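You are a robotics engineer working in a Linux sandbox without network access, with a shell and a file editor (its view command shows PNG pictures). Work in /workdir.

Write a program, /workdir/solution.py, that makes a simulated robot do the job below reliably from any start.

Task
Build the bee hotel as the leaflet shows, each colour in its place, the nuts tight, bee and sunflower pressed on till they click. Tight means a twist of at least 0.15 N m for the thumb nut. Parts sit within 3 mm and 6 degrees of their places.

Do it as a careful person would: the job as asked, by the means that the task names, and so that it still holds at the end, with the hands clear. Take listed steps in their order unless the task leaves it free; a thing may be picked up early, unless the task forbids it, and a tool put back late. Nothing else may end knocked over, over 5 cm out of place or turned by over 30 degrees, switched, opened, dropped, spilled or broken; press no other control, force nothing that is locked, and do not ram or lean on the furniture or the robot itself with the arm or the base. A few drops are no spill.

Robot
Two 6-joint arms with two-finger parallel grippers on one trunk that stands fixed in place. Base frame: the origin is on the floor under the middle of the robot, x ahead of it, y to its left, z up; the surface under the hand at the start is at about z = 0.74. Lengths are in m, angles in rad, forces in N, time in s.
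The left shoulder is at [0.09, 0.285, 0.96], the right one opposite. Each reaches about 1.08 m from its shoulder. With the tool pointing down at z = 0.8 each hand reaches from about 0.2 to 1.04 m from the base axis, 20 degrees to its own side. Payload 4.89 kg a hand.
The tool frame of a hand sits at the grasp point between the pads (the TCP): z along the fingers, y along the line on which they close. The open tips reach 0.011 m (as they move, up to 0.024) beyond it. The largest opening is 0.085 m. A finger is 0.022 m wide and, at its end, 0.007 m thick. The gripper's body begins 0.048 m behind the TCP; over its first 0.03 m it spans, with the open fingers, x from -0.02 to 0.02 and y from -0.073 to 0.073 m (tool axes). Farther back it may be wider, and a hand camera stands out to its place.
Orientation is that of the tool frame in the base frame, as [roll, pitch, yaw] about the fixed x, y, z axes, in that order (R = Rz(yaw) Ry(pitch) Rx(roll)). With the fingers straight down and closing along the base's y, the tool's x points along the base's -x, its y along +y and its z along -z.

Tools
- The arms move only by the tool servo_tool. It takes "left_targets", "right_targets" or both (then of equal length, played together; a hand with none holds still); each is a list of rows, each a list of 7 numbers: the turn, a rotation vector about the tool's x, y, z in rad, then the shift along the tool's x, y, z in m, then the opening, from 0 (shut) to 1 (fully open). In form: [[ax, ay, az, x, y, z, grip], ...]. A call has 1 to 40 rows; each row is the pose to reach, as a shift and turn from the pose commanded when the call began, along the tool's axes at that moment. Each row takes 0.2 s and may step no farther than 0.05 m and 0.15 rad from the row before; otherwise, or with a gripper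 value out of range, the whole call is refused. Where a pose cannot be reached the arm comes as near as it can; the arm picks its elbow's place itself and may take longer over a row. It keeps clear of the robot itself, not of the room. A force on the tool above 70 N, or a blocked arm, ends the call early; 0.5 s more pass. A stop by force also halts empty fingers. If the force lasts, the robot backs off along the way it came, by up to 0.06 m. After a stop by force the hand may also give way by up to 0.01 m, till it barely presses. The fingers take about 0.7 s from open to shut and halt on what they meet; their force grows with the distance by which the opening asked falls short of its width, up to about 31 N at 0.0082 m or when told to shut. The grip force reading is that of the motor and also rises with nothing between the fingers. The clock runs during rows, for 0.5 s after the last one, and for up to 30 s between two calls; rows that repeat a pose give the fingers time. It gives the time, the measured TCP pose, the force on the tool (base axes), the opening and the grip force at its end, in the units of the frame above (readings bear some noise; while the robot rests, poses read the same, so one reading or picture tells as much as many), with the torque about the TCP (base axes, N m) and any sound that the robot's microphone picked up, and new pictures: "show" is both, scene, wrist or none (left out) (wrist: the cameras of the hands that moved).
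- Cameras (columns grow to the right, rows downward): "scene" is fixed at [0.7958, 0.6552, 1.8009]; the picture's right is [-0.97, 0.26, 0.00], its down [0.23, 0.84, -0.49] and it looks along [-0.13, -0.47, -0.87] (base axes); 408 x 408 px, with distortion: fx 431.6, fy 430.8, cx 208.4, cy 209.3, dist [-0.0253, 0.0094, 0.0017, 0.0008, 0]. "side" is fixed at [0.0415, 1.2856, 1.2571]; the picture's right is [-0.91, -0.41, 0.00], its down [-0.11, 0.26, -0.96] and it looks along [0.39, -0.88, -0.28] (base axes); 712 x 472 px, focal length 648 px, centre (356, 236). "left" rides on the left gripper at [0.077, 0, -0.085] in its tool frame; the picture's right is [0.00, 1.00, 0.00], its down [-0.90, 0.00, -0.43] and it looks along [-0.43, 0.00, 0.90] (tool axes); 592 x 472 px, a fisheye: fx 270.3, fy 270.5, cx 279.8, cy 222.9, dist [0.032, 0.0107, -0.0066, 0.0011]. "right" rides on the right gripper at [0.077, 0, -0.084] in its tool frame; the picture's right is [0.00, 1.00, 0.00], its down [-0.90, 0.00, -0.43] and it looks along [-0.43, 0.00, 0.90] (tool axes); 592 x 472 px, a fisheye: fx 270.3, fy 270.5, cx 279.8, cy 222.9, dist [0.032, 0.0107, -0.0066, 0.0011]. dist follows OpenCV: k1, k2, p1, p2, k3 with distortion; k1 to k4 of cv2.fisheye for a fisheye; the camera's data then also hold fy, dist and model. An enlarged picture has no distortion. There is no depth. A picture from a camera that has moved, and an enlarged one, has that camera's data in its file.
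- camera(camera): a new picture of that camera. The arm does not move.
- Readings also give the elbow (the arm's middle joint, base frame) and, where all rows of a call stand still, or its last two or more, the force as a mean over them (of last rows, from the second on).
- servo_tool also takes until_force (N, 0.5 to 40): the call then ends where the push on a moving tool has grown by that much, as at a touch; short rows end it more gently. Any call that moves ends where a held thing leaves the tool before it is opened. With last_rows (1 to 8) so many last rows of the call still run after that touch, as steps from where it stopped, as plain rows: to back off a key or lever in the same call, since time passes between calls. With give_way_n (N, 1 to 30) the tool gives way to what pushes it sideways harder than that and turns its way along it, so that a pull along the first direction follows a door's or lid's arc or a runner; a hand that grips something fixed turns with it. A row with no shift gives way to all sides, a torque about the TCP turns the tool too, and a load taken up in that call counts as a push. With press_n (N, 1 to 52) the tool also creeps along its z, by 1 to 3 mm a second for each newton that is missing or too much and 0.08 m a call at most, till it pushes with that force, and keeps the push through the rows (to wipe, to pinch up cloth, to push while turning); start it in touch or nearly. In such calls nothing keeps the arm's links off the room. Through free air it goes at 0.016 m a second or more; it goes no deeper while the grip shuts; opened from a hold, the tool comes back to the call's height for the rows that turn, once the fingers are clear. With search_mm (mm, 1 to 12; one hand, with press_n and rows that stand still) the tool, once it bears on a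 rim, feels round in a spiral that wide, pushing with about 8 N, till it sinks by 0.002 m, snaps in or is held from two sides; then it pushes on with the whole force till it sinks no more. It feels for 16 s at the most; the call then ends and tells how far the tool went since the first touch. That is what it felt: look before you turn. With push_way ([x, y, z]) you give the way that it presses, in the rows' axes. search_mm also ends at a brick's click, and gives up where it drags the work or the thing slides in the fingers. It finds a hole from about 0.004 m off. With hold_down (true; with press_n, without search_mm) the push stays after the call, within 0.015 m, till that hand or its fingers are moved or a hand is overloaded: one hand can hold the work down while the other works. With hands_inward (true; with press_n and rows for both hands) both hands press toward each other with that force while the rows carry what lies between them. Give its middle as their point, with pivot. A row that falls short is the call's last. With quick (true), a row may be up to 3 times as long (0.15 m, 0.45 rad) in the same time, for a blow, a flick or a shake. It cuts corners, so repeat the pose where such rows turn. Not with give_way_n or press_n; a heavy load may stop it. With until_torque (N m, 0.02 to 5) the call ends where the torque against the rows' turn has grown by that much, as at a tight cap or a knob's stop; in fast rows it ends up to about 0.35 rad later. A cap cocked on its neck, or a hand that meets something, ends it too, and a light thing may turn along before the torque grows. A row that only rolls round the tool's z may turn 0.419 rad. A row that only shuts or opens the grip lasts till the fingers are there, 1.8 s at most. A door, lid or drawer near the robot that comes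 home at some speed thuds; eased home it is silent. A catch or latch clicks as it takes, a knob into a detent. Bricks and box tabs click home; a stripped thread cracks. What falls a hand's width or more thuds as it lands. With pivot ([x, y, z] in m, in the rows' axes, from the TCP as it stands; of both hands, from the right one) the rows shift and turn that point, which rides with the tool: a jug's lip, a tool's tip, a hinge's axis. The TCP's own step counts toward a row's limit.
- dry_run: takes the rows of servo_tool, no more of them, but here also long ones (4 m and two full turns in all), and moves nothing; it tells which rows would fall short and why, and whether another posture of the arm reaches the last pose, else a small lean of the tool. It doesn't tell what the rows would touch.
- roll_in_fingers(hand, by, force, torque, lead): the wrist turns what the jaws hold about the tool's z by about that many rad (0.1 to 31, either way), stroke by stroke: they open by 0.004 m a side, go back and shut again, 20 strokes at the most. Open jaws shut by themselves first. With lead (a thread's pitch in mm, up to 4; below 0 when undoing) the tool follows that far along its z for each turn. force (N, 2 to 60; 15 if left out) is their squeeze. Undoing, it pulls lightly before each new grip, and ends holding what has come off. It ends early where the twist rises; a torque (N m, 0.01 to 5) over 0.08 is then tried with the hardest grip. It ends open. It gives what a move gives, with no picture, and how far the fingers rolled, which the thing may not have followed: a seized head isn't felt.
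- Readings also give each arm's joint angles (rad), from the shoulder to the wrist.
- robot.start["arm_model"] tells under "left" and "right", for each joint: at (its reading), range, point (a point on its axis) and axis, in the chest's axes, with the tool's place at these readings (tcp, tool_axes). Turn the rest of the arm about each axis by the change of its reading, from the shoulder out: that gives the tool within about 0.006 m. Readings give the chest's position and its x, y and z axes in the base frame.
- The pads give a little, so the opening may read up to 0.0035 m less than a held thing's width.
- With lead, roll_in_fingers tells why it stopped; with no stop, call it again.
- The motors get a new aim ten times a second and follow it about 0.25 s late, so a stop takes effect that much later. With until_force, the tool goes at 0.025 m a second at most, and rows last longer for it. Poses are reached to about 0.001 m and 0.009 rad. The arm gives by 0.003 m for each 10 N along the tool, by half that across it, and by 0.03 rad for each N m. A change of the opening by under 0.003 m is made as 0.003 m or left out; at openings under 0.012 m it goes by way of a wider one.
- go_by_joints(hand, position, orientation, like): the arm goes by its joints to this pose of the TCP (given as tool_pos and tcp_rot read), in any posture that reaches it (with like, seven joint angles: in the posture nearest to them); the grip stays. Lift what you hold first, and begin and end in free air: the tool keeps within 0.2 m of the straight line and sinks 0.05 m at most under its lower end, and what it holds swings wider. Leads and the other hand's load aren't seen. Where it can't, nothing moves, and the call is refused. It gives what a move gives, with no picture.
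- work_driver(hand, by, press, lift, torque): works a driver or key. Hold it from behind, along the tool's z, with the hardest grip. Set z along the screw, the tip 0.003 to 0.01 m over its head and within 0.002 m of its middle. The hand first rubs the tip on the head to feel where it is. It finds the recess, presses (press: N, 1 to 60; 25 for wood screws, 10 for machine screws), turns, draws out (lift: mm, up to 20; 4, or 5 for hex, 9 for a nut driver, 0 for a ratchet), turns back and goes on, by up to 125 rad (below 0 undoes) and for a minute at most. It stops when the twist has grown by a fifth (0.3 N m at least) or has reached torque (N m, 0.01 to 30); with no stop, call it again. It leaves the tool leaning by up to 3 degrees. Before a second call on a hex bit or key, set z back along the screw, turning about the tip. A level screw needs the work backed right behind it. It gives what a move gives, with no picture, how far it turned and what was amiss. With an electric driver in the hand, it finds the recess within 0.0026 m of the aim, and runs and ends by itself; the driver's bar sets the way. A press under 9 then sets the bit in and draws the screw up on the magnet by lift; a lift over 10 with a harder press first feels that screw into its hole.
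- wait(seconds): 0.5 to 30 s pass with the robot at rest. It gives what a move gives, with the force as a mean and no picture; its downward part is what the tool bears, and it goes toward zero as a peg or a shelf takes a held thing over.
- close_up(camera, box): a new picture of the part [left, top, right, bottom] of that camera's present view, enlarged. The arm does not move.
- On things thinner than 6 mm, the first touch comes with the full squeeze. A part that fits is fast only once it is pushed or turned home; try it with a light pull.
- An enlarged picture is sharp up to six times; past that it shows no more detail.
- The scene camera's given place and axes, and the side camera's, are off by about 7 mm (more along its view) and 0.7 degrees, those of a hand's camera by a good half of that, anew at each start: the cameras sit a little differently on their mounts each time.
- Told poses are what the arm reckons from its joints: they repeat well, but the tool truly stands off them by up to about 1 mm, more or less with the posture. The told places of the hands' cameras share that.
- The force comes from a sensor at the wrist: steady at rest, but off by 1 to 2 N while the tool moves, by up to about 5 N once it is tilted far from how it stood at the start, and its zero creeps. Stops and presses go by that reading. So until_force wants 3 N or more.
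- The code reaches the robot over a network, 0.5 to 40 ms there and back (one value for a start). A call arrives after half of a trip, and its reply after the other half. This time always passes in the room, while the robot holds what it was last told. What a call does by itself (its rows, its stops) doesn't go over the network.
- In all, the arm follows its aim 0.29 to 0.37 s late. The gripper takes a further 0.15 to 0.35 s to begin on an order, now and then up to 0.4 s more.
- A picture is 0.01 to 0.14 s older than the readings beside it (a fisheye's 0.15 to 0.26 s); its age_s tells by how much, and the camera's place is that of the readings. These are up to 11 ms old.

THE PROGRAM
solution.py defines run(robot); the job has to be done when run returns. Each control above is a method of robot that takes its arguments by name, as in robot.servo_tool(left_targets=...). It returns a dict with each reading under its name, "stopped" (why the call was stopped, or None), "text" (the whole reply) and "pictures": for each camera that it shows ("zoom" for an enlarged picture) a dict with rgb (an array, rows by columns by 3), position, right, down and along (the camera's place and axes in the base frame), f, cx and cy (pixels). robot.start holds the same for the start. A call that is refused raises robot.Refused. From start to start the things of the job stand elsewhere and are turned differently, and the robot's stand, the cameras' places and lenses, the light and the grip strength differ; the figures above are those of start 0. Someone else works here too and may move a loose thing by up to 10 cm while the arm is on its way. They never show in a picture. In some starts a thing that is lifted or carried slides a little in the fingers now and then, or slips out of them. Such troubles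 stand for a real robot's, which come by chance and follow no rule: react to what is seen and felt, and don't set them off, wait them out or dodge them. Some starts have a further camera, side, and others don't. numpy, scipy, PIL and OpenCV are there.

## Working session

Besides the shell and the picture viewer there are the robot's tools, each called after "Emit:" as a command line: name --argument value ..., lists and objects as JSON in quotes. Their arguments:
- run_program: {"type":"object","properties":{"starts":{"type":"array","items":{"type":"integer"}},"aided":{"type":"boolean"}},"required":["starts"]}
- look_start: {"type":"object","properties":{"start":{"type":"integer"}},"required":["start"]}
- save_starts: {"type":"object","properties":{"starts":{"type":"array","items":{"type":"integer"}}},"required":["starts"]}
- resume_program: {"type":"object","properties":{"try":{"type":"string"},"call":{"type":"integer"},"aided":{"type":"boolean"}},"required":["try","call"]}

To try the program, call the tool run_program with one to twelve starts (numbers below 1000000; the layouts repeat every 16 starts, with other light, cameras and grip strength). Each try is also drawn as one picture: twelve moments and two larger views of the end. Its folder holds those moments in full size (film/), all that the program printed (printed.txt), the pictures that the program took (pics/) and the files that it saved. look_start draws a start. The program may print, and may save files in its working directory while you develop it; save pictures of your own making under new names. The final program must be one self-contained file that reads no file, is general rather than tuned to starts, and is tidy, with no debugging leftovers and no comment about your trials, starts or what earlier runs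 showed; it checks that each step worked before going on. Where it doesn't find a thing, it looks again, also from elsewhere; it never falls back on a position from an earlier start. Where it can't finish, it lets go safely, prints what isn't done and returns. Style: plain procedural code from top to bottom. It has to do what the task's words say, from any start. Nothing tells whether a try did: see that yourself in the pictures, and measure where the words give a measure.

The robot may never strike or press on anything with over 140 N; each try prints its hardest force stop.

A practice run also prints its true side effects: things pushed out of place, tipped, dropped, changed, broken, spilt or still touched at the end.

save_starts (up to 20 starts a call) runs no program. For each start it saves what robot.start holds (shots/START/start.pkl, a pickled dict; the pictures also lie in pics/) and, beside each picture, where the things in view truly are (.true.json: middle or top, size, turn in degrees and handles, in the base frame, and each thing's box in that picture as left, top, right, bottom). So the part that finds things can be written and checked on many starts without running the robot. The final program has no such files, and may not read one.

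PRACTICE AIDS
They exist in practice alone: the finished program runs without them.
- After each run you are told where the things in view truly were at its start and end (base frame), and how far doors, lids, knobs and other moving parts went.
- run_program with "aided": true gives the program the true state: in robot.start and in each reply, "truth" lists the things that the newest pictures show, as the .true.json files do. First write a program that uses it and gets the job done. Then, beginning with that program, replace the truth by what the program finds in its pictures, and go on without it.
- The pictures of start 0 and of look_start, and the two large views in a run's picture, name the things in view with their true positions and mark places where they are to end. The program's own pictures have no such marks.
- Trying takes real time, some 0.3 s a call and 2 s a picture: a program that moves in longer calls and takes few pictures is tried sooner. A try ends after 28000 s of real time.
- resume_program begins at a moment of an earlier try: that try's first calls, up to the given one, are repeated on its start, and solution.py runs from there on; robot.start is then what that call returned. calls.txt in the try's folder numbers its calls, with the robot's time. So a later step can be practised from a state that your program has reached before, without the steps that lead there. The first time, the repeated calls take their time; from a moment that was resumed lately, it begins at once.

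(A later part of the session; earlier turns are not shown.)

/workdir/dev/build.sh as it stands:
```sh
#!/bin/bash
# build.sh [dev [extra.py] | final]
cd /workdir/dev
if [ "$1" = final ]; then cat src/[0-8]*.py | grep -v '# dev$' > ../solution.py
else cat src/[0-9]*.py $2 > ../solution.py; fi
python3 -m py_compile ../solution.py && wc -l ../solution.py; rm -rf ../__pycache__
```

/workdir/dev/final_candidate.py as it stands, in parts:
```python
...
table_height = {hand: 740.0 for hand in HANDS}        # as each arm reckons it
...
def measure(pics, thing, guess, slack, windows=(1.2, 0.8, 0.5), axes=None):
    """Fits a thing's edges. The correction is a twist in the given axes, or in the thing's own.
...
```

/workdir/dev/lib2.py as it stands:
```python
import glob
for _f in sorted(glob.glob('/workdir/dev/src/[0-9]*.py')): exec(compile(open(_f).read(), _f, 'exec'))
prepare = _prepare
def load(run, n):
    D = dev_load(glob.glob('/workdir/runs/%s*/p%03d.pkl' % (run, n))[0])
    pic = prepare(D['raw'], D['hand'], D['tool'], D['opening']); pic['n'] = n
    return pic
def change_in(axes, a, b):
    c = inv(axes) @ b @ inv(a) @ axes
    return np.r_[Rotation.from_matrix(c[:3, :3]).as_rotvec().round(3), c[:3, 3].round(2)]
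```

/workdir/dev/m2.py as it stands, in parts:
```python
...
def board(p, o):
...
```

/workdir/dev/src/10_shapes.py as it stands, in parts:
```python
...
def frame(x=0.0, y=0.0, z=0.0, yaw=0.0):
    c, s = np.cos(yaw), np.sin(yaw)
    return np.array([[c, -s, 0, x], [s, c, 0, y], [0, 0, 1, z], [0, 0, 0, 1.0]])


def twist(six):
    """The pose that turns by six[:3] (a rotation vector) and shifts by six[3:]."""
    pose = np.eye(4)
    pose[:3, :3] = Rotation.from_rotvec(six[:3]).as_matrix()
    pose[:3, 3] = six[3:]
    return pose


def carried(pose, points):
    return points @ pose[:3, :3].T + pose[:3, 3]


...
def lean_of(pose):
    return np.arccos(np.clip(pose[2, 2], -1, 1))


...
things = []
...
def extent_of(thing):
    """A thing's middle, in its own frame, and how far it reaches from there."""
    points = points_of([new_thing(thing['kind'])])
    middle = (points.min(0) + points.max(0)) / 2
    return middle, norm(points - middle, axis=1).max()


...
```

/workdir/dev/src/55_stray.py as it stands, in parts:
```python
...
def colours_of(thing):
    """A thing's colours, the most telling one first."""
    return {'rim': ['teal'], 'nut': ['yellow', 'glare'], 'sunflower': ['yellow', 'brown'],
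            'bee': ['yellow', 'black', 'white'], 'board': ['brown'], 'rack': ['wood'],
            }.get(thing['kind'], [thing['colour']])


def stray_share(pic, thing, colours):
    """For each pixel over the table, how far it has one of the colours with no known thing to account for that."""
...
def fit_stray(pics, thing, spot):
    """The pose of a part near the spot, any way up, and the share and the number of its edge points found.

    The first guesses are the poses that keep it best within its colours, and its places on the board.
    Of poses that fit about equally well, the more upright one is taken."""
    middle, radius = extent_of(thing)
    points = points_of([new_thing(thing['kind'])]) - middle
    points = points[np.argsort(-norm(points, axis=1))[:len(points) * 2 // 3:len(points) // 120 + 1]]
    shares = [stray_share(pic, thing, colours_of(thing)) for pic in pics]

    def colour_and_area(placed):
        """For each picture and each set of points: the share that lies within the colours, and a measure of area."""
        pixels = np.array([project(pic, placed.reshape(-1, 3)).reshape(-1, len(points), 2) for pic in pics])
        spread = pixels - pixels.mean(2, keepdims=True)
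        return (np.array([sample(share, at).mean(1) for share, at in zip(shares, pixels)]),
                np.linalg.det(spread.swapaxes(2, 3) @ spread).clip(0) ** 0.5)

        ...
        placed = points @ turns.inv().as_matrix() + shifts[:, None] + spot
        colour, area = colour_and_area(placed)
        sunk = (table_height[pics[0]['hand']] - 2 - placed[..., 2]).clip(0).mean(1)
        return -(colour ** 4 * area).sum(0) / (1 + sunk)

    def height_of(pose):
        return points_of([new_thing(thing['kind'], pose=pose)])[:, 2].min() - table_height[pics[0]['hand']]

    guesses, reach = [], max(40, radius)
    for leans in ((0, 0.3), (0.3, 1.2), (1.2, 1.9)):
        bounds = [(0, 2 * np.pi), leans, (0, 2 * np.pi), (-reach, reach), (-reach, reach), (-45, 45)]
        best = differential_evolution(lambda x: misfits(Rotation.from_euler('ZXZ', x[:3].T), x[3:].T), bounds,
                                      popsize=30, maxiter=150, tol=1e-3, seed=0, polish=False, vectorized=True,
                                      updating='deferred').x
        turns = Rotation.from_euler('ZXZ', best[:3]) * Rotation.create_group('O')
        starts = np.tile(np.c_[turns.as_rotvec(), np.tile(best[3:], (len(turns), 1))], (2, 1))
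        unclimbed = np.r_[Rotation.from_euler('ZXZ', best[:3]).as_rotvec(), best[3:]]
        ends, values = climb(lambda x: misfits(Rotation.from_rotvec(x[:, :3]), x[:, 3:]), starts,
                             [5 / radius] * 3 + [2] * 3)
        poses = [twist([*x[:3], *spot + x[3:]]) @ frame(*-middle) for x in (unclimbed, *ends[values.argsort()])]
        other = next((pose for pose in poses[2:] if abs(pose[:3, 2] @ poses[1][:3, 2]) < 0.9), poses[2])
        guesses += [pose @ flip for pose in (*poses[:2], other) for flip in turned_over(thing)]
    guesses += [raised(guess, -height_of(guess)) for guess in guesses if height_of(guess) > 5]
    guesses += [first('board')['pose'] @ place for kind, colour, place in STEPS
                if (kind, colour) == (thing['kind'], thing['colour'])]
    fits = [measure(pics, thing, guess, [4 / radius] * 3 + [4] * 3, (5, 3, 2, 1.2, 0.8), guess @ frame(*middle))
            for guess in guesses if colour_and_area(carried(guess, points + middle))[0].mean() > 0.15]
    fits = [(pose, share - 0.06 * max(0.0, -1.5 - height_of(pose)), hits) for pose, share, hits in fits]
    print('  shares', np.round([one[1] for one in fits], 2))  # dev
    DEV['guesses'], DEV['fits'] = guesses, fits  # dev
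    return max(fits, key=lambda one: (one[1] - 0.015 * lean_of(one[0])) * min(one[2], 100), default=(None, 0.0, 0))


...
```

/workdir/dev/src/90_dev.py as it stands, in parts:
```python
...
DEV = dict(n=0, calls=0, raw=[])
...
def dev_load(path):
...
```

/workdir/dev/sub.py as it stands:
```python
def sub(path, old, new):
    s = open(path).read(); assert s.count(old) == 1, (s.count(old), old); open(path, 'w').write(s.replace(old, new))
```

```bash
cd /workdir; cat > dev/t22.py <<'E'
exec(open('/workdir/dev/lib2.py').read())
print=builtins.print
import time
E=pickle.load(open('/workdir/runs/043_start115/ex178.pkl','rb'))
pics=[load('043_start115',n) for n in E['ns']]
thing=things[E['at']]
t=time.time()
pose,share,hits=fit_stray(pics,thing,E['spot']); print(time.time()-t)
mid=extent_of(thing)[0]
for g in DEV['guesses'][:36:4]: print(g[:3,2].round(2), (carried(g,mid)-[0,0,table_height['left']]).round(1))
ims=[stray_share(p,thing,colours_of(thing)) for p in pics]
cv2.imwrite('/workdir/pics/t21.png',np.hstack([cv2.resize((255*i).astype(np.uint8),(300,300)) for i in ims]))
c=carried(pose,mid); radius=extent_of(thing)[1]
t=time.time(); out=[]
for R in Rotation.create_group('I'):
    g=twist([*R.as_rotvec(),*c])@frame(*-mid)
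    p,s,h=measure(pics,thing,g,[4/radius]*3+[4]*3,(5,3,2,1.2,.8),g@frame(*mid)); out.append(round(s,2))
    if s>.8: print(p[:3,2].round(2),(carried(p,mid)-[0,0,table_height['left']]).round(1),s)
print(sorted(out)[::-1],time.time()-t)
E
python3 dev/t22.py
```

```text
  shares [0.59 0.51 0.52 0.6  0.54 0.52 0.53 0.51 0.62 0.35 0.34 0.6  0.49 0.39 0.44 0.52 0.49 0.39 0.44 0.52 0.32 0.33 0.29 0.31 0.48 0.46 0.47 0.43 0.48 0.46 0.47 0.43 0.53 0.49 0.47 0.53]
13.521790504455566
[-0.   -0.11  0.99] [531.4 222.1   9.2]
[ 0.98 -0.18 -0.03] [533.5 225.2  11.5]
[-0.62 -0.33  0.71] [533.2 222.7   8.9]
[-0.81 -0.38  0.44] [535.  222.7   9.8]
[-0.81 -0.38  0.44] [535.  222.7   9.8]
[-0.35 -0.86  0.38] [532.8 225.1  11.9]
[-0.62 -0.75  0.25] [533.7 225.2  10.9]
[-0.62 -0.75  0.25] [533.7 225.2  10.9]
[ 0.98 -0.15 -0.1 ] [533.3 225.2  11.4]
[-0.87 -0.5   0.02] [536.4 224.4  13.1] 0.9009433962264151
[-0.87 -0.5   0.02] [536.4 224.4  13.1] 0.9009433962264151
[-0.87 -0.49 -0.01] [536.4 224.5  13. ] 0.8968058968058968
[-0.87 -0.49 -0.01] [536.4 224.5  13. ] 0.8992628992628993
[0.9, 0.9, 0.9, 0.9, 0.67, 0.63, 0.62, 0.62, 0.61, 0.61, 0.59, 0.58, 0.57, 0.56, 0.56, 0.56, 0.55, 0.54, 0.54, 0.54, 0.54, 0.53, 0.53, 0.52, 0.52, 0.52, 0.51, 0.51, 0.51, 0.51, 0.51, 0.51, 0.51, 0.5, 0.5, 0.5, 0.49, 0.49, 0.49, 0.49, 0.48, 0.47, 0.47, 0.45, 0.45, 0.45, 0.45, 0.45, 0.45, 0.44, 0.43, 0.42, 0.42, 0.41, 0.41, 0.4, 0.4, 0.39, 0.39, 0.37] 13.389615058898926
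```

View /workdir/pics/t21.png

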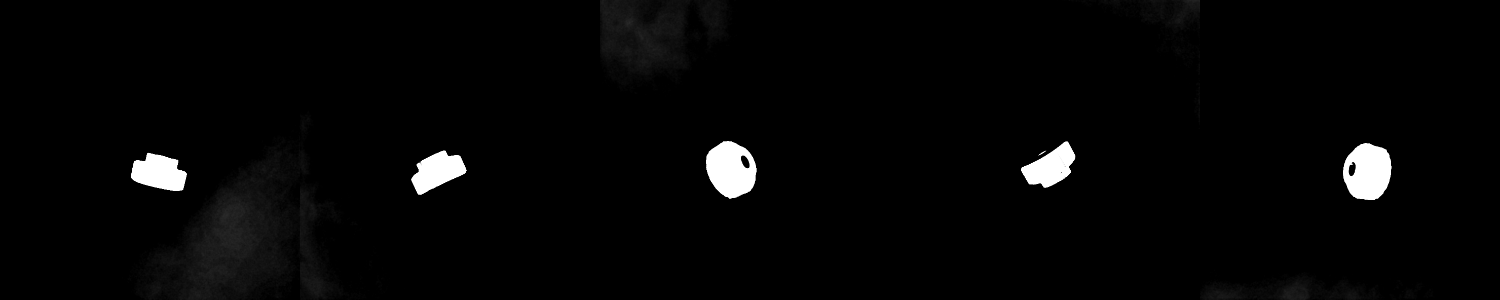

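```bash
cd /workdir; python3 - <<'E'
import sys; sys.path.insert(0,'/workdir/dev')
from sub import sub
p='/workdir/dev/src/55_stray.py'
sub(p, """    guesses, reach = [], max(40, radius)
""", """    def best_of(starts):
        fits = [measure(pics, thing, start, [4 / radius] * 3 + [4] * 3, (5, 3, 2, 1.2, 0.8), start @ frame(*middle))
                for start in starts if colour_and_area(carried(start, points + middle))[0].mean() > 0.15]
        fits = [(pose, share - 0.06 * max(0.0, -1.5 - height_of(pose)), hits) for pose, share, hits in fits]
        print('  shares', np.sort(np.round([one[1] for one in fits], 2))[::-1][:12])  # dev
        DEV['guesses'], DEV['fits'] = starts, fits  # dev
        return max(fits, key=lambda one: (one[1] - 0.015 * lean_of(one[0])) * min(one[2], 100), default=(None, 0.0, 0))

    guesses, reach = [], max(40, radius)
""")
sub(p, """    fits = [measure(pics, thing, guess, [4 / radius] * 3 + [4] * 3, (5, 3, 2, 1.2, 0.8), guess @ frame(*middle))
            for guess in guesses if colour_and_area(carried(guess, points + middle))[0].mean() > 0.15]
    fits = [(pose, share - 0.06 * max(0.0, -1.5 - height_of(pose)), hits) for pose, share, hits in fits]
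    print('  shares', np.round([one[1] for one in fits], 2))  # dev
    DEV['guesses'], DEV['fits'] = guesses, fits  # dev
    return max(fits, key=lambda one: (one[1] - 0.015 * lean_of(one[0])) * min(one[2], 100), default=(None, 0.0, 0))
""", """    found = best_of(guesses)
    if 0.45 < found[1] < 0.8:
        again = best_of([twist([*turn, *carried(found[0], middle)]) @ frame(*-middle)
                         for turn in Rotation.create_group('I').as_rotvec()])
        print('  again %.2f after %.2f' % (again[1], found[1]))  # dev
        if again[1] > max(0.7, found[1] + 0.08):
            return again
    return found
""")
sub(p, """    The first guesses are the poses that keep it best within its colours, and its places on the board.
    Of poses that fit about equally well, the more upright one is taken.""", """    The first guesses are the poses that keep it best within its colours, and its places on the board; after a poor
    fit, turns of every kind are tried there. Of poses that fit about equally well, the more upright one is taken.""")
E
grep -H "  examine" runs/0*/log.txt | awk '{for(i=1;i<=NF;i++) if($i=="share" && $(i+1)>0.4 && $(i+1)<0.8) print}' | sed -E 's/up in part.*\(x/(x/' | cut -c1-170
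```

```text
runs/022_start11/log.txt:  examine beige cane share 0.48 hits 160 middle [720.1 -96.3  43.9] lean 1.52 (x046 call 103)
runs/022_start11/log.txt:  examine beige cane share 0.45 hits 50 middle [805.2 110.8  18.1] lean 1.62 (x058 call 129)
runs/022_start11/log.txt:  examine beige cane share 0.49 hits 143 middle [720.7 -95.6  42.6] lean 1.60 (x096 call 222)
runs/022_start11/log.txt:  examine beige cane share 0.47 hits 54 middle [782.8  60.8  15. ] lean 1.61 (x143 call 354)
runs/022_start11/log.txt:  examine green cane share 0.79 hits 342 middle [581.8 -72.6  11.5] lean 1.57 (x222 call 566)
runs/023_start5/log.txt:  examine sunflower share 0.62 hits 198 middle [ 588.4 -223.3   10.8] lean 2.43 (x066 call 146)
runs/023_start5/log.txt:  examine bee share 0.60 hits 194 middle [430.2 -18.9   8.8] lean 1.74 (x151 call 375)
runs/023_start5/log.txt:  examine nut share 0.72 hits 223 middle [ 453.7 -351.8   13.8] lean 1.65 (x190 call 472)
runs/023_start5/log.txt:  examine sunflower share 0.58 hits 179 middle [ 636.2 -186.3   11.7] lean 2.52 (x279 call 761)
runs/023_start5/log.txt:  examine sunflower share 0.57 hits 181 middle [ 638.8 -181.3   11.7] lean 2.48 (x297 call 805)
runs/023_start5/log.txt:  examine sunflower share 0.77 hits 209 middle [ 616.  -228.7   10.7] lean 3.04 (x317 call 857)
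runs/023_start5/log.txt:  examine sunflower share 0.65 hits 204 middle [ 563.4 -255.2   11.5] lean 2.40 (x337 call 908)
runs/023_start5/log.txt:  examine sunflower share 0.65 hits 203 middle [ 563.4 -255.3   11.2] lean 2.40 (x356 call 949)
runs/023_start5/log.txt:  examine bee share 0.75 hits 277 middle [429.5 -23.8   8.8] lean 1.45 (x361 call 960)
runs/024_start45/log.txt:  examine nut share 0.77 hits 146 middle [ 615.4 -154.1    7.6] lean 3.07 (x168 call 462)
runs/024_start45/log.txt:  examine nut share 0.77 hits 147 middle [ 610.2 -158.     7.8] lean 3.08 (x182 call 511)
runs/024_start45/log.txt:  examine nut share 0.79 hits 148 middle [619.9  83.9   7.3] lean 2.58 (x209 call 588)
runs/024_start45/log.txt:  examine nut share 0.78 hits 273 middle [ 599.5 -142.3    3.8] lean 0.02 (x235 call 654)
runs/024_start45/log.txt:  examine nut share 0.76 hits 142 middle [728.7 -64.3  93.6] lean 2.78 (x261 call 719)
runs/024_start45/log.txt:  examine nut share 0.71 hits 249 middle [728.4 -64.4  90.7] lean 0.57 (x280 call 761)
runs/024_start45/log.txt:  examine nut share 0.75 hits 143 middle [ 609.8 -156.7    7.8] lean 3.11 (x294 call 809)
runs/024_start51/log.txt:  examine beige cane share 0.76 hits 402 middle [590.8 115.1  27.4] lean 0.02 (x056 call 136)
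runs/025_start0/log.txt:  examine rim share 0.70 hits 1149 middle [ 510.9 -497.6    7.4] lean 0.00 (x257 call 684)
runs/025_start2/log.txt:  examine sunflower share 0.60 hits 265 middle [453.9 160.6  19.4] lean 0.10 (x086 call 205)
runs/025_start2/log.txt:  examine bee share 0.77 hits 329 middle [ 499.3 -210.5    9.3] lean 1.54 (x172 call 438)
runs/025_start2/log.txt:  examine rim share 0.78 hits 1276 middle [ 535.9 -443.3    8.1] lean 0.00 (x270 call 681)
runs/025_start5/log.txt:  examine bee share 0.74 hits 311 middle [ 467.9 -180.3    9.2] lean 1.49 (x079 call 191)
runs/025_start5/log.txt:  examine rim share 0.67 hits 1097 middle [ 426.5 -371.     8. ] lean 0.00 (x179 call 460)
runs/026_start0/log.txt:  examine bee share 0.70 hits 276 middle [ 442.6 -185.2    8.4] lean 1.58 (x119 call 307)
runs/026_start0/log.txt:  examine rim share 0.69 hits 1139 middle [ 469.8 -420.2    7.4] lean 0.00 (x179 call 474)
runs/026_start3/log.txt:  examine bee share 0.66 hits 258 middle [455.6 130.9   8.2] lean 1.52 (x104 call 260)
runs/026_start7/log.txt:  examine sunflower share 0.62 hits 279 middle [ 668.9 -125.9   20.9] lean 0.10 (x115 call 298)
runs/026_start7/log.txt:  examine sunflower share 0.68 hits 289 middle [ 512.1 -190.6   20.5] lean 0.10 (x158 call 416)
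runs/027_start59/log.txt:  examine rim share 0.76 hits 1237 middle [ 753.9 -169.7   90.2] lean 0.16 (x136 call 374)
runs/027_start59/log.txt:  examine rim share 0.71 hits 1166 middle [579.6 149.1   7.4] lean 0.00 (x143 call 399)
runs/027_start60/log.txt:  examine rim share 0.58 hits 948 middle [ 831.  -563.     7.7] lean 0.00 (x110 call 297)
runs/027_start60/log.txt:  examine rim share 0.58 hits 958 middle [ 830.9 -562.8    7.6] lean 0.00 (x129 call 339)
runs/027_start60/log.txt:  examine rim share 0.55 hits 904 middle [ 831.  -562.9    7.7] lean 0.00 (x148 call 381)
runs/027_start60/log.txt:  examine rim share 0.57 hits 937 middle [ 830.8 -563.     7.6] lean 0.00 (x167 call 424)
runs/027_start60/log.txt:  examine rim share 0.58 hits 952 middle [ 830.8 -562.9    7.7] lean 0.00 (x186 call 466)
runs/027_start60/log.txt:  examine rim share 0.56 hits 924 middle [ 830.9 -562.8    7.8] lean 0.01 (x205 call 508)
runs/027_start60/log.txt:  examine rim share 0.57 hits 929 middle [ 830.9 -563.     7.6] lean 0.00 (x224 call 550)
runs/027_start60/log.txt:  examine rim share 0.60 hits 986 middle [ 830.8 -562.8    7.6] lean 0.00 (x243 call 592)
runs/027_start60/log.txt:  examine rim share 0.57 hits 936 middle [ 831.  -563.     7.6] lean 0.00 (x262 call 635)
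runs/027_start61/log.txt:  examine nut share 0.70 hits 306 middle [607.8 142.8   4.8] lean 3.13 (x143 call 451)
runs/027_start61/log.txt:  examine nut share 0.58 hits 248 middle [590.7 169.1  13.3] lean 2.09 (x150 call 475)
runs/027_start61/log.txt:  examine nut share 0.50 hits 222 middle [592.3 173.4   5.8] lean 3.02 (x174 call 536)
runs/028_start63/log.txt:  examine yellow slat share 0.69 hits 263 middle [607.3  99.1  41.1] lean 0.23 (x119 call 306)
runs/034_start93/log.txt:  examine bee share 0.55 hits 157 middle [ 987.1 -232.6    9.2] lean 2.10 (x005 call 11)
runs/037_start105/log.txt:  examine bee share 0.49 hits 143 middle [762.4 -98.5  85.1] lean 1.03 (x245 call 770)
runs/037_start105/log.txt:  examine bee share 0.49 hits 19 middle [ 734.  -113.1   51.7] lean 1.26 (x251 call 783)
runs/037_start105/log.txt:  examine bee share 0.47 hits 108 middle [761.7 -95.4  80.8] lean 0.24 (x293 call 878)
runs/037_start105/log.txt:  examine bee share 0.42 hits 137 middle [ 739.4 -104.3   89.4] lean 0.59 (x377 call 1067)
runs/038_start105/log.txt:  examine bee share 0.46 hits 63 middle [ 772.8 -165.4   52.2] lean 1.38 (x075 call 167)
runs/038_start105/log.txt:  examine bee share 0.51 hits 55 middle [ 770.5 -160.8   57.5] lean 1.99 (x098 call 217)
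runs/038_start105/log.txt:  examine bee share 0.63 hits 185 middle [ 910.8 -362.1   13.5] lean 1.32 (x154 call 342)
runs/038_start105/log.txt:  examine bee share 0.42 hits 159 middle [ 740.4 -179.5  120.7] lean 1.47 (x240 call 533)
runs/038_start105/log.txt:  examine bee share 0.58 hits 18 middle [ 776.7 -165.6   39.3] lean 1.27 (x258 call 572)
runs/038_start105/log.txt:  examine bee share 0.61 hits 14 middle [ 776.1 -165.8   37.2] lean 1.62 (x315 call 698)
runs/038_start105/log.txt:  examine bee share 0.55 hits 142 middle [ 912.7 -362.8    7.9] lean 1.57 (x320 call 709)
runs/038_start105/log.txt:  examine bee share 0.55 hits 143 middle [ 897.6 -361.4   14.1] lean 2.02 (x325 call 720)
runs/038_start105/log.txt:  examine bee share 0.65 hits 112 middle [ 913.5 -360.8    9.6] lean 2.85 (x330 call 735)
runs/043_start115/log.txt:  examine nut share 0.62 hits 221 middle [533.8 223.4   9.3] lean 0.33 (x178 call 578)
```

```bash
cd /workdir; grep -H "  examine" runs/0*/log.txt | awk '{for(i=1;i<=NF;i++) if($i=="share" && $(i+1)>0.45 && $(i+1)<0.8) print}' | sed -E 's#runs/([^/]*)/log.txt.*\(x([0-9]+) .*#\1 \2#' | grep -v "027_start60 \(1[2-9]\|2\)\|024_start45" > /tmp/cases.txt; wc -l /tmp/cases.txt; nproc
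cat > dev/t23.py <<'E'
import sys, time
exec(open('/workdir/dev/lib2.py').read())
cv2.setNumThreads(1)
msgs=[]
print = lambda *a, **k: msgs.append(a[0]) if 'again' in str(a[0]) else None
for line in open('/tmp/cases.txt').read().splitlines()[int(sys.argv[1])::int(sys.argv[2])]:
    run_, n = line.split()
    try:
        E = pickle.load(open('/workdir/runs/%s/ex%s.pkl' % (run_, n), 'rb'))
        pics = [load(run_+'/.', k) if 0 else None for k in ()]
        for k in E['ns']:
            D = dev_load('/workdir/runs/%s/p%03d.pkl' % (run_, k)); pic = prepare(D['raw'], D['hand'], D['tool'], D['opening']); pic['n'] = k; pics.append(pic)
    except FileNotFoundError: continue
    thing = things[E['at']]; t=time.time(); msgs.clear()
    pose, share, hits = fit_stray(pics, thing, E['spot'])
    if pose is None: builtins.print(line, 'none'); continue
    builtins.print(line, thing['kind'], '%.2f %d lean %.2f' % (share, hits, lean_of(pose)), (carried(pose, extent_of(thing)[0]) - [0,0,table_height['left']]).round(), msgs, '%.0fs' % (time.time()-t), flush=True)
E
export OMP_NUM_THREADS=1 OPENBLAS_NUM_THREADS=1; (for i in 0 1 2; do timeout 540 python3 dev/t23.py $i 3 & done; wait) | sort
```

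```text
45 /tmp/cases.txt
2
022_start11 046 cane 0.97 471 lean 0.00 [716. -75.  44.] [] 28s
022_start11 096 cane 0.99 485 lean 0.00 [716. -75.  44.] [] 29s
022_start11 143 cane 0.28 99 lean 1.09 [781.  50.  23.] [] 20s
022_start11 222 cane 0.91 485 lean 1.57 [581. -73.  12.] [] 20s
023_start5 066 sunflower 0.88 423 lean 2.39 [ 588. -225.    9.] [] 24s
023_start5 151 bee 0.91 322 lean 1.57 [427. -23.   9.] [] 18s
023_start5 190 nut 0.93 386 lean 1.59 [ 452. -347.   14.] [] 18s
023_start5 279 sunflower 0.88 416 lean 2.42 [ 636. -188.   10.] [] 25s
023_start5 297 sunflower 0.89 424 lean 2.43 [ 638. -183.    9.] [] 24s
023_start5 317 sunflower 0.93 401 lean 3.14 [ 616. -229.    8.] [] 30s
023_start5 337 sunflower 0.87 413 lean 2.40 [ 563. -257.    9.] [] 22s
023_start5 356 sunflower 0.87 413 lean 2.40 [ 563. -257.    9.] [] 22s
023_start5 361 bee 0.80 283 lean 1.65 [428. -23.   9.] [] 16s
024_start51 056 cane 0.88 464 lean 0.01 [591. 115.  28.] [] 19s
025_start0 257 rim 0.87 1425 lean 0.00 [ 511. -498.    7.] [] 23s
025_start2 086 sunflower 0.94 403 lean 3.14 [455. 160.   8.] [] 30s
025_start2 172 bee 0.85 329 lean 1.57 [ 500. -212.    9.] [] 17s
025_start2 270 rim 0.91 1502 lean 0.00 [ 536. -443.    8.] [] 26s
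025_start5 079 bee 0.78 283 lean 1.61 [ 469. -179.    9.] ['  again 0.75 after 0.78'] 39s
025_start5 179 rim 0.83 1365 lean 0.00 [ 426. -371.    8.] [] 24s
026_start0 119 bee 0.72 282 lean 1.47 [ 442. -186.    8.] ['  again 0.73 after 0.72'] 35s
026_start0 179 rim 0.84 1374 lean 0.00 [ 470. -420.    7.] [] 26s
026_start3 104 bee 0.87 354 lean 1.56 [456. 130.   9.] ['  again 0.87 after 0.69'] 38s
026_start7 115 sunflower 0.95 404 lean 3.14 [ 669. -126.    8.] [] 35s
026_start7 158 sunflower 0.95 407 lean 3.13 [ 513. -191.    8.] [] 27s
027_start59 136 rim 0.91 1484 lean 0.16 [ 754. -170.   90.] [] 37s
027_start59 143 rim 0.86 1414 lean 0.00 [580. 149.   7.] [] 23s
027_start60 110 rim 0.86 1410 lean 0.00 [ 831. -563.    8.] [] 26s
027_start61 143 nut 0.67 311 lean 3.13 [608. 143.   5.] ['  again 0.68 after 0.67'] 41s
027_start61 150 nut 0.61 285 lean 1.56 [590. 168.  10.] ['  again 0.61 after 0.61'] 40s
027_start61 174 nut 0.71 278 lean 0.02 [593. 174.   4.] ['  again 0.70 after 0.71'] 42s
028_start63 119 slat 0.69 263 lean 0.23 [607.  99.  41.] ['  again 0.37 after 0.69'] 37s
034_start93 005 bee 0.30 134 lean 1.60 [ 988. -239.   14.] [] 15s
037_start105 245 bee 0.49 113 lean 1.54 [ 761. -102.   79.] ['  again 0.51 after 0.49'] 42s
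037_start105 251 bee 0.41 17 lean 1.67 [ 735. -112.   48.] [] 13s
037_start105 293 bee 0.47 108 lean 0.24 [762. -95.  81.] ['  again 0.55 after 0.47'] 45s
038_start105 075 bee 0.46 63 lean 1.38 [ 773. -165.   52.] ['  again 0.58 after 0.46'] 33s
038_start105 098 bee 0.51 55 lean 1.99 [ 771. -161.   58.] ['  again 0.54 after 0.51'] 35s
038_start105 154 bee 0.89 245 lean 0.22 [ 913. -361.    9.] [] 18s
038_start105 258 bee 0.58 18 lean 1.27 [ 777. -166.   39.] ['  again 0.64 after 0.58'] 26s
038_start105 315 bee 0.61 14 lean 1.62 [ 776. -166.   37.] ['  again 0.68 after 0.61'] 20s
038_start105 320 bee 0.88 240 lean 0.21 [ 913. -361.    9.] [] 18s
038_start105 325 bee 0.85 215 lean 0.23 [ 913. -361.    9.] ['  again 0.85 after 0.63'] 26s
038_start105 330 bee 0.82 226 lean 0.19 [ 913. -361.    8.] ['  again 0.82 after 0.62'] 32s
043_start115 178 nut 0.90 382 lean 1.55 [536. 224.  13.] ['  again 0.90 after 0.62'] 43s
```

```bash
cd /workdir; dev/build.sh final; python3 dev/lint.py; awk 'length>120' solution.py | head; cp solution.py dev/final_candidate.py; dev/build.sh dev
```

```text
1884 ../solution.py
1990 ../solution.py
```

Emit:
run_program --starts '[118,119,120,121,122,123,124,125]'

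```text
start 118: the program ran to its end; ended at 1182 s after 513 calls; force stops 0; side effects: none; picture: runs/044_start118/film.png
truly, at the start (base frame, m): hexagon back board middle [0.733, -0.133, 0.785], turned -88.0 degrees; brown bamboo cane middle [0.933, 0.114, 0.767], turned -89.0 degrees; beige bamboo cane middle [0.738, 0.402, 0.767], turned -152.0 degrees; green bamboo cane middle [0.568, 0.251, 0.767], turned -5.0 degrees; beige bamboo cane middle [0.84, 0.117, 0.767], turned 14.0 degrees; green bamboo cane middle [0.536, -0.008, 0.767], turned -124.0 degrees; beige bamboo cane middle [0.734, 0.265, 0.767], turned 36.0 degrees; green bamboo cane middle [0.609, 0.052, 0.767], turned -36.0 degrees; yellow wall slat middle [0.667, 0.096, 0.781], turned -93.0 degrees; yellow wall slat middle [0.709, 0.093, 0.781], turned -93.0 degrees; yellow wall slat middle [0.751, 0.091, 0.781], turned -93.0 degrees; white wall slat middle [0.629, -0.366, 0.781], turned -88.0 degrees; white wall slat middle [0.671, -0.364, 0.781], turned -88.0 degrees; white wall slat middle [0.713, -0.363, 0.781], turned -88.0 degrees; hexagon rim middle [0.586, -0.575, 0.747], turned -36.0 degrees; thumb nut middle [0.492, 0.123, 0.747], turned -100.0 degrees
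truly, at the end (base frame, m): hexagon back board middle [0.735, -0.134, 0.785], turned -89.0 degrees; brown bamboo cane middle [0.722, -0.134, 0.783], turned -132.0 degrees; beige bamboo cane middle [0.747, -0.119, 0.783], turned 44.0 degrees; green bamboo cane middle [0.72, -0.105, 0.783], turned -81.0 degrees; beige bamboo cane middle [0.696, -0.12, 0.783], turned -45.0 degrees; green bamboo cane middle [0.747, -0.149, 0.783], turned -40.0 degrees; beige bamboo cane middle [0.722, -0.164, 0.783], turned 127.0 degrees; green bamboo cane middle [0.697, -0.149, 0.783], turned -4.0 degrees; yellow wall slat middle [0.723, -0.2, 0.779], turned 1.0 degrees; yellow wall slat middle [0.777, -0.1, 0.779], turned 121.0 degrees; yellow wall slat middle [0.664, -0.103, 0.779], turned -119.0 degrees; white wall slat middle [0.779, -0.166, 0.779], turned 61.0 degrees; white wall slat middle [0.72, -0.069, 0.779], turned -179.0 degrees; white wall slat middle [0.666, -0.168, 0.779], turned -59.0 degrees; hexagon rim middle [0.722, -0.135, 0.819], turned -89.0 degrees; thumb nut middle [0.783, -0.133, 0.828], turned -63.0 degrees

start 119: the program ran to its end; ended at 1374 s after 602 calls; force stops 0; side effects: none; picture: runs/044_start119/film.png
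truly, at the start (base frame, m): hexagon back board middle [0.831, -0.141, 0.785], turned -90.0 degrees; brown bamboo cane middle [0.598, -0.057, 0.767], turned 79.0 degrees; beige bamboo cane middle [0.748, 0.143, 0.767], turned 174.0 degrees; green bamboo cane middle [0.596, -0.001, 0.767], turned -168.0 degrees; beige bamboo cane middle [0.872, 0.15, 0.767], turned 82.0 degrees; green bamboo cane middle [0.879, 0.051, 0.767], turned -121.0 degrees; beige bamboo cane middle [0.655, 0.287, 0.767], turned 119.0 degrees; green bamboo cane middle [0.596, 0.275, 0.767], turned 53.0 degrees; yellow wall slat middle [0.736, 0.019, 0.781], turned -77.0 degrees; yellow wall slat middle [0.777, 0.028, 0.781], turned -77.0 degrees; yellow wall slat middle [0.818, 0.038, 0.781], turned -77.0 degrees; white wall slat middle [0.827, -0.345, 0.781], turned -82.0 degrees; white wall slat middle [0.868, -0.339, 0.781], turned -82.0 degrees; white wall slat middle [0.91, -0.333, 0.781], turned -82.0 degrees; hexagon rim middle [0.707, -0.52, 0.747], turned 79.0 degrees; thumb nut middle [0.918, 0.101, 0.747], turned 175.0 degrees
truly, at the end (base frame, m): hexagon back board middle [0.835, -0.142, 0.785], turned -91.0 degrees; brown bamboo cane middle [0.821, -0.142, 0.783], turned -11.0 degrees; beige bamboo cane middle [0.847, -0.128, 0.783], turned 113.0 degrees; green bamboo cane middle [0.822, -0.113, 0.783], turned 101.0 degrees; beige bamboo cane middle [0.797, -0.127, 0.783], turned 36.0 degrees; green bamboo cane middle [0.796, -0.156, 0.783], turned -116.0 degrees; beige bamboo cane middle [0.821, -0.171, 0.783], turned 163.0 degrees; green bamboo cane middle [0.846, -0.157, 0.783], turned 102.0 degrees; yellow wall slat middle [0.82, -0.208, 0.779], turned -1.0 degrees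; yellow wall slat middle [0.879, -0.111, 0.779], turned 119.0 degrees; yellow wall slat middle [0.766, -0.108, 0.779], turned -122.0 degrees; white wall slat middle [0.878, -0.176, 0.779], turned 59.0 degrees; white wall slat middle [0.824, -0.077, 0.779], turned 179.0 degrees; white wall slat middle [0.764, -0.173, 0.779], turned -61.0 degrees; hexagon rim middle [0.821, -0.142, 0.819], turned -92.0 degrees; thumb nut middle [0.79, -0.195, 0.828], turned 160.0 degrees

start 120: the program ran to its end; ended at 1177 s after 515 calls; force stops 0; side effects: none; picture: runs/044_start120/film.png
truly, at the start (base frame, m): hexagon back board middle [0.782, -0.069, 0.785], turned -93.0 degrees; brown bamboo cane middle [0.818, 0.228, 0.767], turned 136.0 degrees; beige bamboo cane middle [0.986, 0.187, 0.767], turned 103.0 degrees; green bamboo cane middle [0.786, 0.408, 0.767], turned -122.0 degrees; beige bamboo cane middle [0.735, 0.506, 0.767], turned 73.0 degrees; green bamboo cane middle [0.767, 0.333, 0.767], turned -144.0 degrees; beige bamboo cane middle [0.572, 0.252, 0.767], turned -16.0 degrees; green bamboo cane middle [0.77, 0.253, 0.767], turned 69.0 degrees; yellow wall slat middle [0.674, 0.168, 0.781], turned -93.0 degrees; yellow wall slat middle [0.716, 0.165, 0.781], turned -93.0 degrees; yellow wall slat middle [0.758, 0.163, 0.781], turned -93.0 degrees; white wall slat middle [0.569, -0.226, 0.781], turned -92.0 degrees; white wall slat middle [0.611, -0.227, 0.781], turned -92.0 degrees; white wall slat middle [0.653, -0.228, 0.781], turned -92.0 degrees; hexagon rim middle [0.616, -0.423, 0.747], turned -59.0 degrees; thumb nut middle [0.536, 0.087, 0.747], turned -79.0 degrees
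truly, at the end (base frame, m): hexagon back board middle [0.784, -0.067, 0.785], turned -95.0 degrees; brown bamboo cane middle [0.771, -0.066, 0.783], turned 144.0 degrees; beige bamboo cane middle [0.747, -0.049, 0.783], turned 94.0 degrees; green bamboo cane middle [0.745, -0.079, 0.783], turned -114.0 degrees; beige bamboo cane middle [0.798, -0.053, 0.783], turned -81.0 degrees; green bamboo cane middle [0.796, -0.083, 0.783], turned -93.0 degrees; beige bamboo cane middle [0.769, -0.095, 0.783], turned 24.0 degrees; green bamboo cane middle [0.773, -0.037, 0.783], turned -72.0 degrees; yellow wall slat middle [0.766, -0.132, 0.779], turned -4.0 degrees; yellow wall slat middle [0.83, -0.038, 0.779], turned 116.0 degrees; yellow wall slat middle [0.717, -0.029, 0.779], turned -124.0 degrees; white wall slat middle [0.825, -0.104, 0.779], turned 55.0 degrees; white wall slat middle [0.776, -0.001, 0.779], turned 175.0 degrees; white wall slat middle [0.713, -0.094, 0.779], turned -65.0 degrees; hexagon rim middle [0.771, -0.067, 0.819], turned -94.0 degrees; thumb nut middle [0.745, -0.011, 0.828], turned -156.0 degrees

start 121: the program ran to its end; ended at 1310 s after 564 calls; force stops 0; side effects: none; picture: runs/044_start121/film.png
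truly, at the start (base frame, m): hexagon back board middle [0.725, -0.151, 0.785], turned 115.0 degrees; brown bamboo cane middle [0.454, 0.02, 0.767], turned 77.0 degrees; beige bamboo cane middle [0.726, 0.371, 0.767], turned 167.0 degrees; green bamboo cane middle [0.517, 0.185, 0.767], turned -157.0 degrees; beige bamboo cane middle [0.969, 0.187, 0.767], turned -165.0 degrees; green bamboo cane middle [0.424, 0.231, 0.767], turned 158.0 degrees; beige bamboo cane middle [0.775, 0.396, 0.767], turned -152.0 degrees; green bamboo cane middle [0.53, 0.123, 0.767], turned -119.0 degrees; yellow wall slat middle [0.602, 0.065, 0.781], turned -76.0 degrees; yellow wall slat middle [0.642, 0.075, 0.781], turned -76.0 degrees; yellow wall slat middle [0.683, 0.086, 0.781], turned -76.0 degrees; white wall slat middle [0.577, -0.342, 0.781], turned -97.0 degrees; white wall slat middle [0.618, -0.347, 0.781], turned -97.0 degrees; white wall slat middle [0.66, -0.352, 0.781], turned -97.0 degrees; hexagon rim middle [0.624, -0.54, 0.747], turned -123.0 degrees; thumb nut middle [0.536, -0.162, 0.747], turned 149.0 degrees
truly, at the end (base frame, m): hexagon back board middle [0.725, -0.153, 0.785], turned 115.0 degrees; brown bamboo cane middle [0.736, -0.148, 0.783], turned 71.0 degrees; beige bamboo cane middle [0.725, -0.121, 0.783], turned 85.0 degrees; green bamboo cane middle [0.749, -0.174, 0.783], turned -175.0 degrees; beige bamboo cane middle [0.765, -0.151, 0.783], turned -151.0 degrees; green bamboo cane middle [0.708, -0.145, 0.783], turned 103.0 degrees; beige bamboo cane middle [0.72, -0.171, 0.783], turned -113.0 degrees; green bamboo cane middle [0.753, -0.124, 0.783], turned 176.0 degrees; yellow wall slat middle [0.709, -0.088, 0.779], turned -156.0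 degrees; yellow wall slat middle [0.699, -0.201, 0.779], turned -36.0 degrees; yellow wall slat middle [0.802, -0.153, 0.779], turned 85.0 degrees; white wall slat middle [0.672, -0.141, 0.779], turned -95.0 degrees; white wall slat middle [0.764, -0.207, 0.779], turned 25.0 degrees; white wall slat middle [0.775, -0.094, 0.779], turned 145.0 degrees; hexagon rim middle [0.737, -0.148, 0.819], turned 115.0 degrees; thumb nut middle [0.681, -0.173, 0.828], turned 141.0 degrees

start 122: the program ran to its end; ended at 1225 s after 547 calls; force stops 0; side effects: none; picture: runs/044_start122/film.png
truly, at the start (base frame, m): hexagon back board middle [0.751, -0.045, 0.785], turned -90.0 degrees; brown bamboo cane middle [0.85, 0.327, 0.767], turned 92.0 degrees; beige bamboo cane middle [0.732, 0.152, 0.767], turned 3.0 degrees; green bamboo cane middle [0.694, 0.309, 0.767], turned 45.0 degrees; beige bamboo cane middle [0.78, 0.36, 0.767], turned -81.0 degrees; green bamboo cane middle [0.792, 0.158, 0.767], turned -179.0 degrees; beige bamboo cane middle [0.833, 0.148, 0.767], turned 83.0 degrees; green bamboo cane middle [0.839, 0.442, 0.767], turned 167.0 degrees; yellow wall slat middle [0.562, 0.143, 0.781], turned -82.0 degrees; yellow wall slat middle [0.603, 0.148, 0.781], turned -82.0 degrees; yellow wall slat middle [0.645, 0.154, 0.781], turned -82.0 degrees; white wall slat middle [0.667, -0.223, 0.781], turned -107.0 degrees; white wall slat middle [0.707, -0.235, 0.781], turned -107.0 degrees; white wall slat middle [0.747, -0.247, 0.781], turned -107.0 degrees; hexagon rim middle [0.74, -0.449, 0.747], turned -86.0 degrees; thumb nut middle [0.896, -0.077, 0.747], turned -146.0 degrees
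truly, at the end (base frame, m): hexagon back board middle [0.748, -0.046, 0.785], turned -89.0 degrees; brown bamboo cane middle [0.734, -0.047, 0.783], turned 94.0 degrees; beige bamboo cane middle [0.735, -0.076, 0.783], turned 93.0 degrees; green bamboo cane middle [0.76, -0.061, 0.783], turned 113.0 degrees; beige bamboo cane middle [0.76, -0.031, 0.783], turned 131.0 degrees; green bamboo cane middle [0.734, -0.017, 0.783], turned 120.0 degrees; beige bamboo cane middle [0.709, -0.032, 0.783], turned 69.0 degrees; green bamboo cane middle [0.71, -0.061, 0.783], turned -151.0 degrees; yellow wall slat middle [0.735, -0.112, 0.779], turned 1.0 degrees; yellow wall slat middle [0.791, -0.012, 0.779], turned 121.0 degrees; yellow wall slat middle [0.678, -0.014, 0.779], turned -119.0 degrees; white wall slat middle [0.792, -0.079, 0.779], turned 61.0 degrees; white wall slat middle [0.734, 0.019, 0.779], turned -180.0 degrees; white wall slat middle [0.679, -0.079, 0.779], turned -59.0 degrees; hexagon rim middle [0.735, -0.047, 0.819], turned -89.0 degrees; thumb nut middle [0.704, 0.007, 0.828], turned 175.0 degrees

start 123: the program ran to its end; ended at 1582 s after 670 calls; force stops 0; side effects: none; picture: runs/044_start123/film.png
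truly, at the start (base frame, m): hexagon back board middle [0.734, -0.152, 0.785], turned 75.0 degrees; brown bamboo cane middle [0.687, 0.011, 0.767], turned 9.0 degrees; beige bamboo cane middle [0.831, 0.285, 0.767], turned 86.0 degrees; green bamboo cane middle [0.955, 0.062, 0.767], turned 29.0 degrees; beige bamboo cane middle [0.752, 0.275, 0.767], turned -94.0 degrees; green bamboo cane middle [1.05, 0.102, 0.767], turned -149.0 degrees; beige bamboo cane middle [0.57, 0.125, 0.767], turned -129.0 degrees; green bamboo cane middle [0.609, 0.228, 0.767], turned -15.0 degrees; yellow wall slat middle [0.759, 0.068, 0.781], turned -89.0 degrees; yellow wall slat middle [0.801, 0.069, 0.781], turned -89.0 degrees; yellow wall slat middle [0.843, 0.07, 0.781], turned -89.0 degrees; white wall slat middle [0.74, -0.329, 0.781], turned -90.0 degrees; white wall slat middle [0.782, -0.329, 0.781], turned -90.0 degrees; white wall slat middle [0.824, -0.329, 0.781], turned -90.0 degrees; hexagon rim middle [0.928, -0.527, 0.747], turned -26.0 degrees; thumb nut middle [0.892, -0.316, 0.747], turned 179.0 degrees
truly, at the end (base frame, m): hexagon back board middle [0.734, -0.152, 0.785], turned 74.0 degrees; brown bamboo cane middle [0.746, -0.155, 0.783], turned -37.0 degrees; beige bamboo cane middle [0.766, -0.176, 0.783], turned 40.0 degrees; green bamboo cane middle [0.738, -0.184, 0.783], turned 67.0 degrees; beige bamboo cane middle [0.718, -0.163, 0.783], turned -80.0 degrees; green bamboo cane middle [0.774, -0.149, 0.783], turned 93.0 degrees; beige bamboo cane middle [0.754, -0.127, 0.783], turned 96.0 degrees; green bamboo cane middle [0.725, -0.135, 0.783], turned -113.0 degrees; yellow wall slat middle [0.763, -0.092, 0.779], turned 165.0 degrees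; yellow wall slat middle [0.683, -0.172, 0.779], turned -76.0 degrees; yellow wall slat middle [0.792, -0.202, 0.779], turned 45.0 degrees; white wall slat middle [0.7, -0.109, 0.779], turned -135.0 degrees; white wall slat middle [0.729, -0.218, 0.779], turned -15.0 degrees; white wall slat middle [0.809, -0.139, 0.779], turned 105.0 degrees; hexagon rim middle [0.746, -0.155, 0.819], turned 74.0 degrees; thumb nut middle [0.687, -0.139, 0.828], turned 136.0 degrees

start 124: the program ran to its end; ended at 1333 s after 574 calls; force stops 0; side effects: none; picture: runs/044_start124/film.png
truly, at the start (base frame, m): hexagon back board middle [0.746, -0.093, 0.785], turned -15.0 degrees; brown bamboo cane middle [0.885, 0.055, 0.767], turned 81.0 degrees; beige bamboo cane middle [0.701, 0.298, 0.767], turned -173.0 degrees; green bamboo cane middle [0.485, 0.005, 0.767], turned 87.0 degrees; beige bamboo cane middle [0.755, 0.272, 0.767], turned -114.0 degrees; green bamboo cane middle [0.571, 0.165, 0.767], turned 41.0 degrees; beige bamboo cane middle [0.66, 0.252, 0.767], turned -34.0 degrees; green bamboo cane middle [0.655, 0.335, 0.767], turned -53.0 degrees; yellow wall slat middle [0.739, 0.155, 0.781], turned -101.0 degrees; yellow wall slat middle [0.781, 0.147, 0.781], turned -101.0 degrees; yellow wall slat middle [0.822, 0.138, 0.781], turned -101.0 degrees; white wall slat middle [0.647, -0.304, 0.781], turned -103.0 degrees; white wall slat middle [0.688, -0.313, 0.781], turned -103.0 degrees; white wall slat middle [0.729, -0.323, 0.781], turned -103.0 degrees; hexagon rim middle [0.831, -0.564, 0.747], turned -177.0 degrees; thumb nut middle [0.908, 0.251, 0.747], turned -167.0 degrees
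truly, at the end (base frame, m): hexagon back board middle [0.745, -0.094, 0.785], turned -15.0 degrees; brown bamboo cane middle [0.742, -0.106, 0.783], turned 65.0 degrees; beige bamboo cane middle [0.734, -0.078, 0.783], turned 141.0 degrees; green bamboo cane middle [0.762, -0.086, 0.783], turned -13.0 degrees; beige bamboo cane middle [0.721, -0.128, 0.783], turned -9.0 degrees; green bamboo cane middle [0.713, -0.099, 0.783], turned -16.0 degrees; beige bamboo cane middle [0.77, -0.114, 0.783], turned -88.0 degrees; green bamboo cane middle [0.75, -0.135, 0.783], turned 8.0 degrees; yellow wall slat middle [0.805, -0.123, 0.779], turned 75.0 degrees; yellow wall slat middle [0.724, -0.044, 0.779], turned -165.0 degrees; yellow wall slat middle [0.695, -0.153, 0.779], turned -45.0 degrees; white wall slat middle [0.788, -0.06, 0.779], turned 135.0 degrees; white wall slat middle [0.678, -0.09, 0.779], turned -105.0 degrees; white wall slat middle [0.758, -0.17, 0.779], turned 15.0 degrees; hexagon rim middle [0.742, -0.107, 0.819], turned -15.0 degrees; thumb nut middle [0.785, -0.15, 0.828], turned -174.0 degrees

start 125: the program ran to its end; ended at 1373 s after 593 calls; force stops 0; side effects: none; picture: runs/044_start125/film.png
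truly, at the start (base frame, m): hexagon back board middle [0.843, -0.085, 0.785], turned 87.0 degrees; brown bamboo cane middle [0.817, 0.354, 0.767], turned -74.0 degrees; beige bamboo cane middle [0.613, -0.065, 0.767], turned -128.0 degrees; green bamboo cane middle [0.894, 0.202, 0.767], turned 44.0 degrees; beige bamboo cane middle [0.607, 0.166, 0.767], turned -20.0 degrees; green bamboo cane middle [0.722, 0.414, 0.767], turned -15.0 degrees; beige bamboo cane middle [0.85, 0.438, 0.767], turned -94.0 degrees; green bamboo cane middle [0.883, 0.311, 0.767], turned 69.0 degrees; yellow wall slat middle [0.713, 0.081, 0.781], turned -61.0 degrees; yellow wall slat middle [0.75, 0.102, 0.781], turned -61.0 degrees; yellow wall slat middle [0.786, 0.122, 0.781], turned -61.0 degrees; white wall slat middle [0.7, -0.242, 0.781], turned -110.0 degrees; white wall slat middle [0.74, -0.256, 0.781], turned -110.0 degrees; white wall slat middle [0.779, -0.27, 0.781], turned -110.0 degrees; hexagon rim middle [0.668, -0.481, 0.747], turned 30.0 degrees; thumb nut middle [1.003, 0.239, 0.747], turned -173.0 degrees
truly, at the end (base frame, m): hexagon back board middle [0.781, -0.075, 0.785], turned 84.0 degrees; brown bamboo cane middle [0.794, -0.077, 0.783], turned -95.0 degrees; beige bamboo cane middle [0.768, -0.089, 0.783], turned -120.0 degrees; green bamboo cane middle [0.821, -0.065, 0.783], turned -16.0 degrees; beige bamboo cane middle [0.797, -0.047, 0.783], turned -132.0 degrees; green bamboo cane middle [0.771, -0.059, 0.783], turned -78.0 degrees; beige bamboo cane middle [0.817, -0.093, 0.783], turned -130.0 degrees; green bamboo cane middle [0.791, -0.105, 0.783], turned 72.0 degrees; yellow wall slat middle [0.802, -0.011, 0.779], turned 174.0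 degrees; yellow wall slat middle [0.735, -0.103, 0.779], turned -66.0 degrees; yellow wall slat middle [0.848, -0.115, 0.779], turned 54.0 degrees; white wall slat middle [0.742, -0.038, 0.779], turned -126.0 degrees; white wall slat middle [0.788, -0.141, 0.779], turned -6.0 degrees; white wall slat middle [0.854, -0.05, 0.779], turned 113.0 degrees; hexagon rim middle [0.794, -0.076, 0.819], turned 84.0 degrees; thumb nut middle [0.83, -0.027, 0.828], turned 37.0 degrees
```

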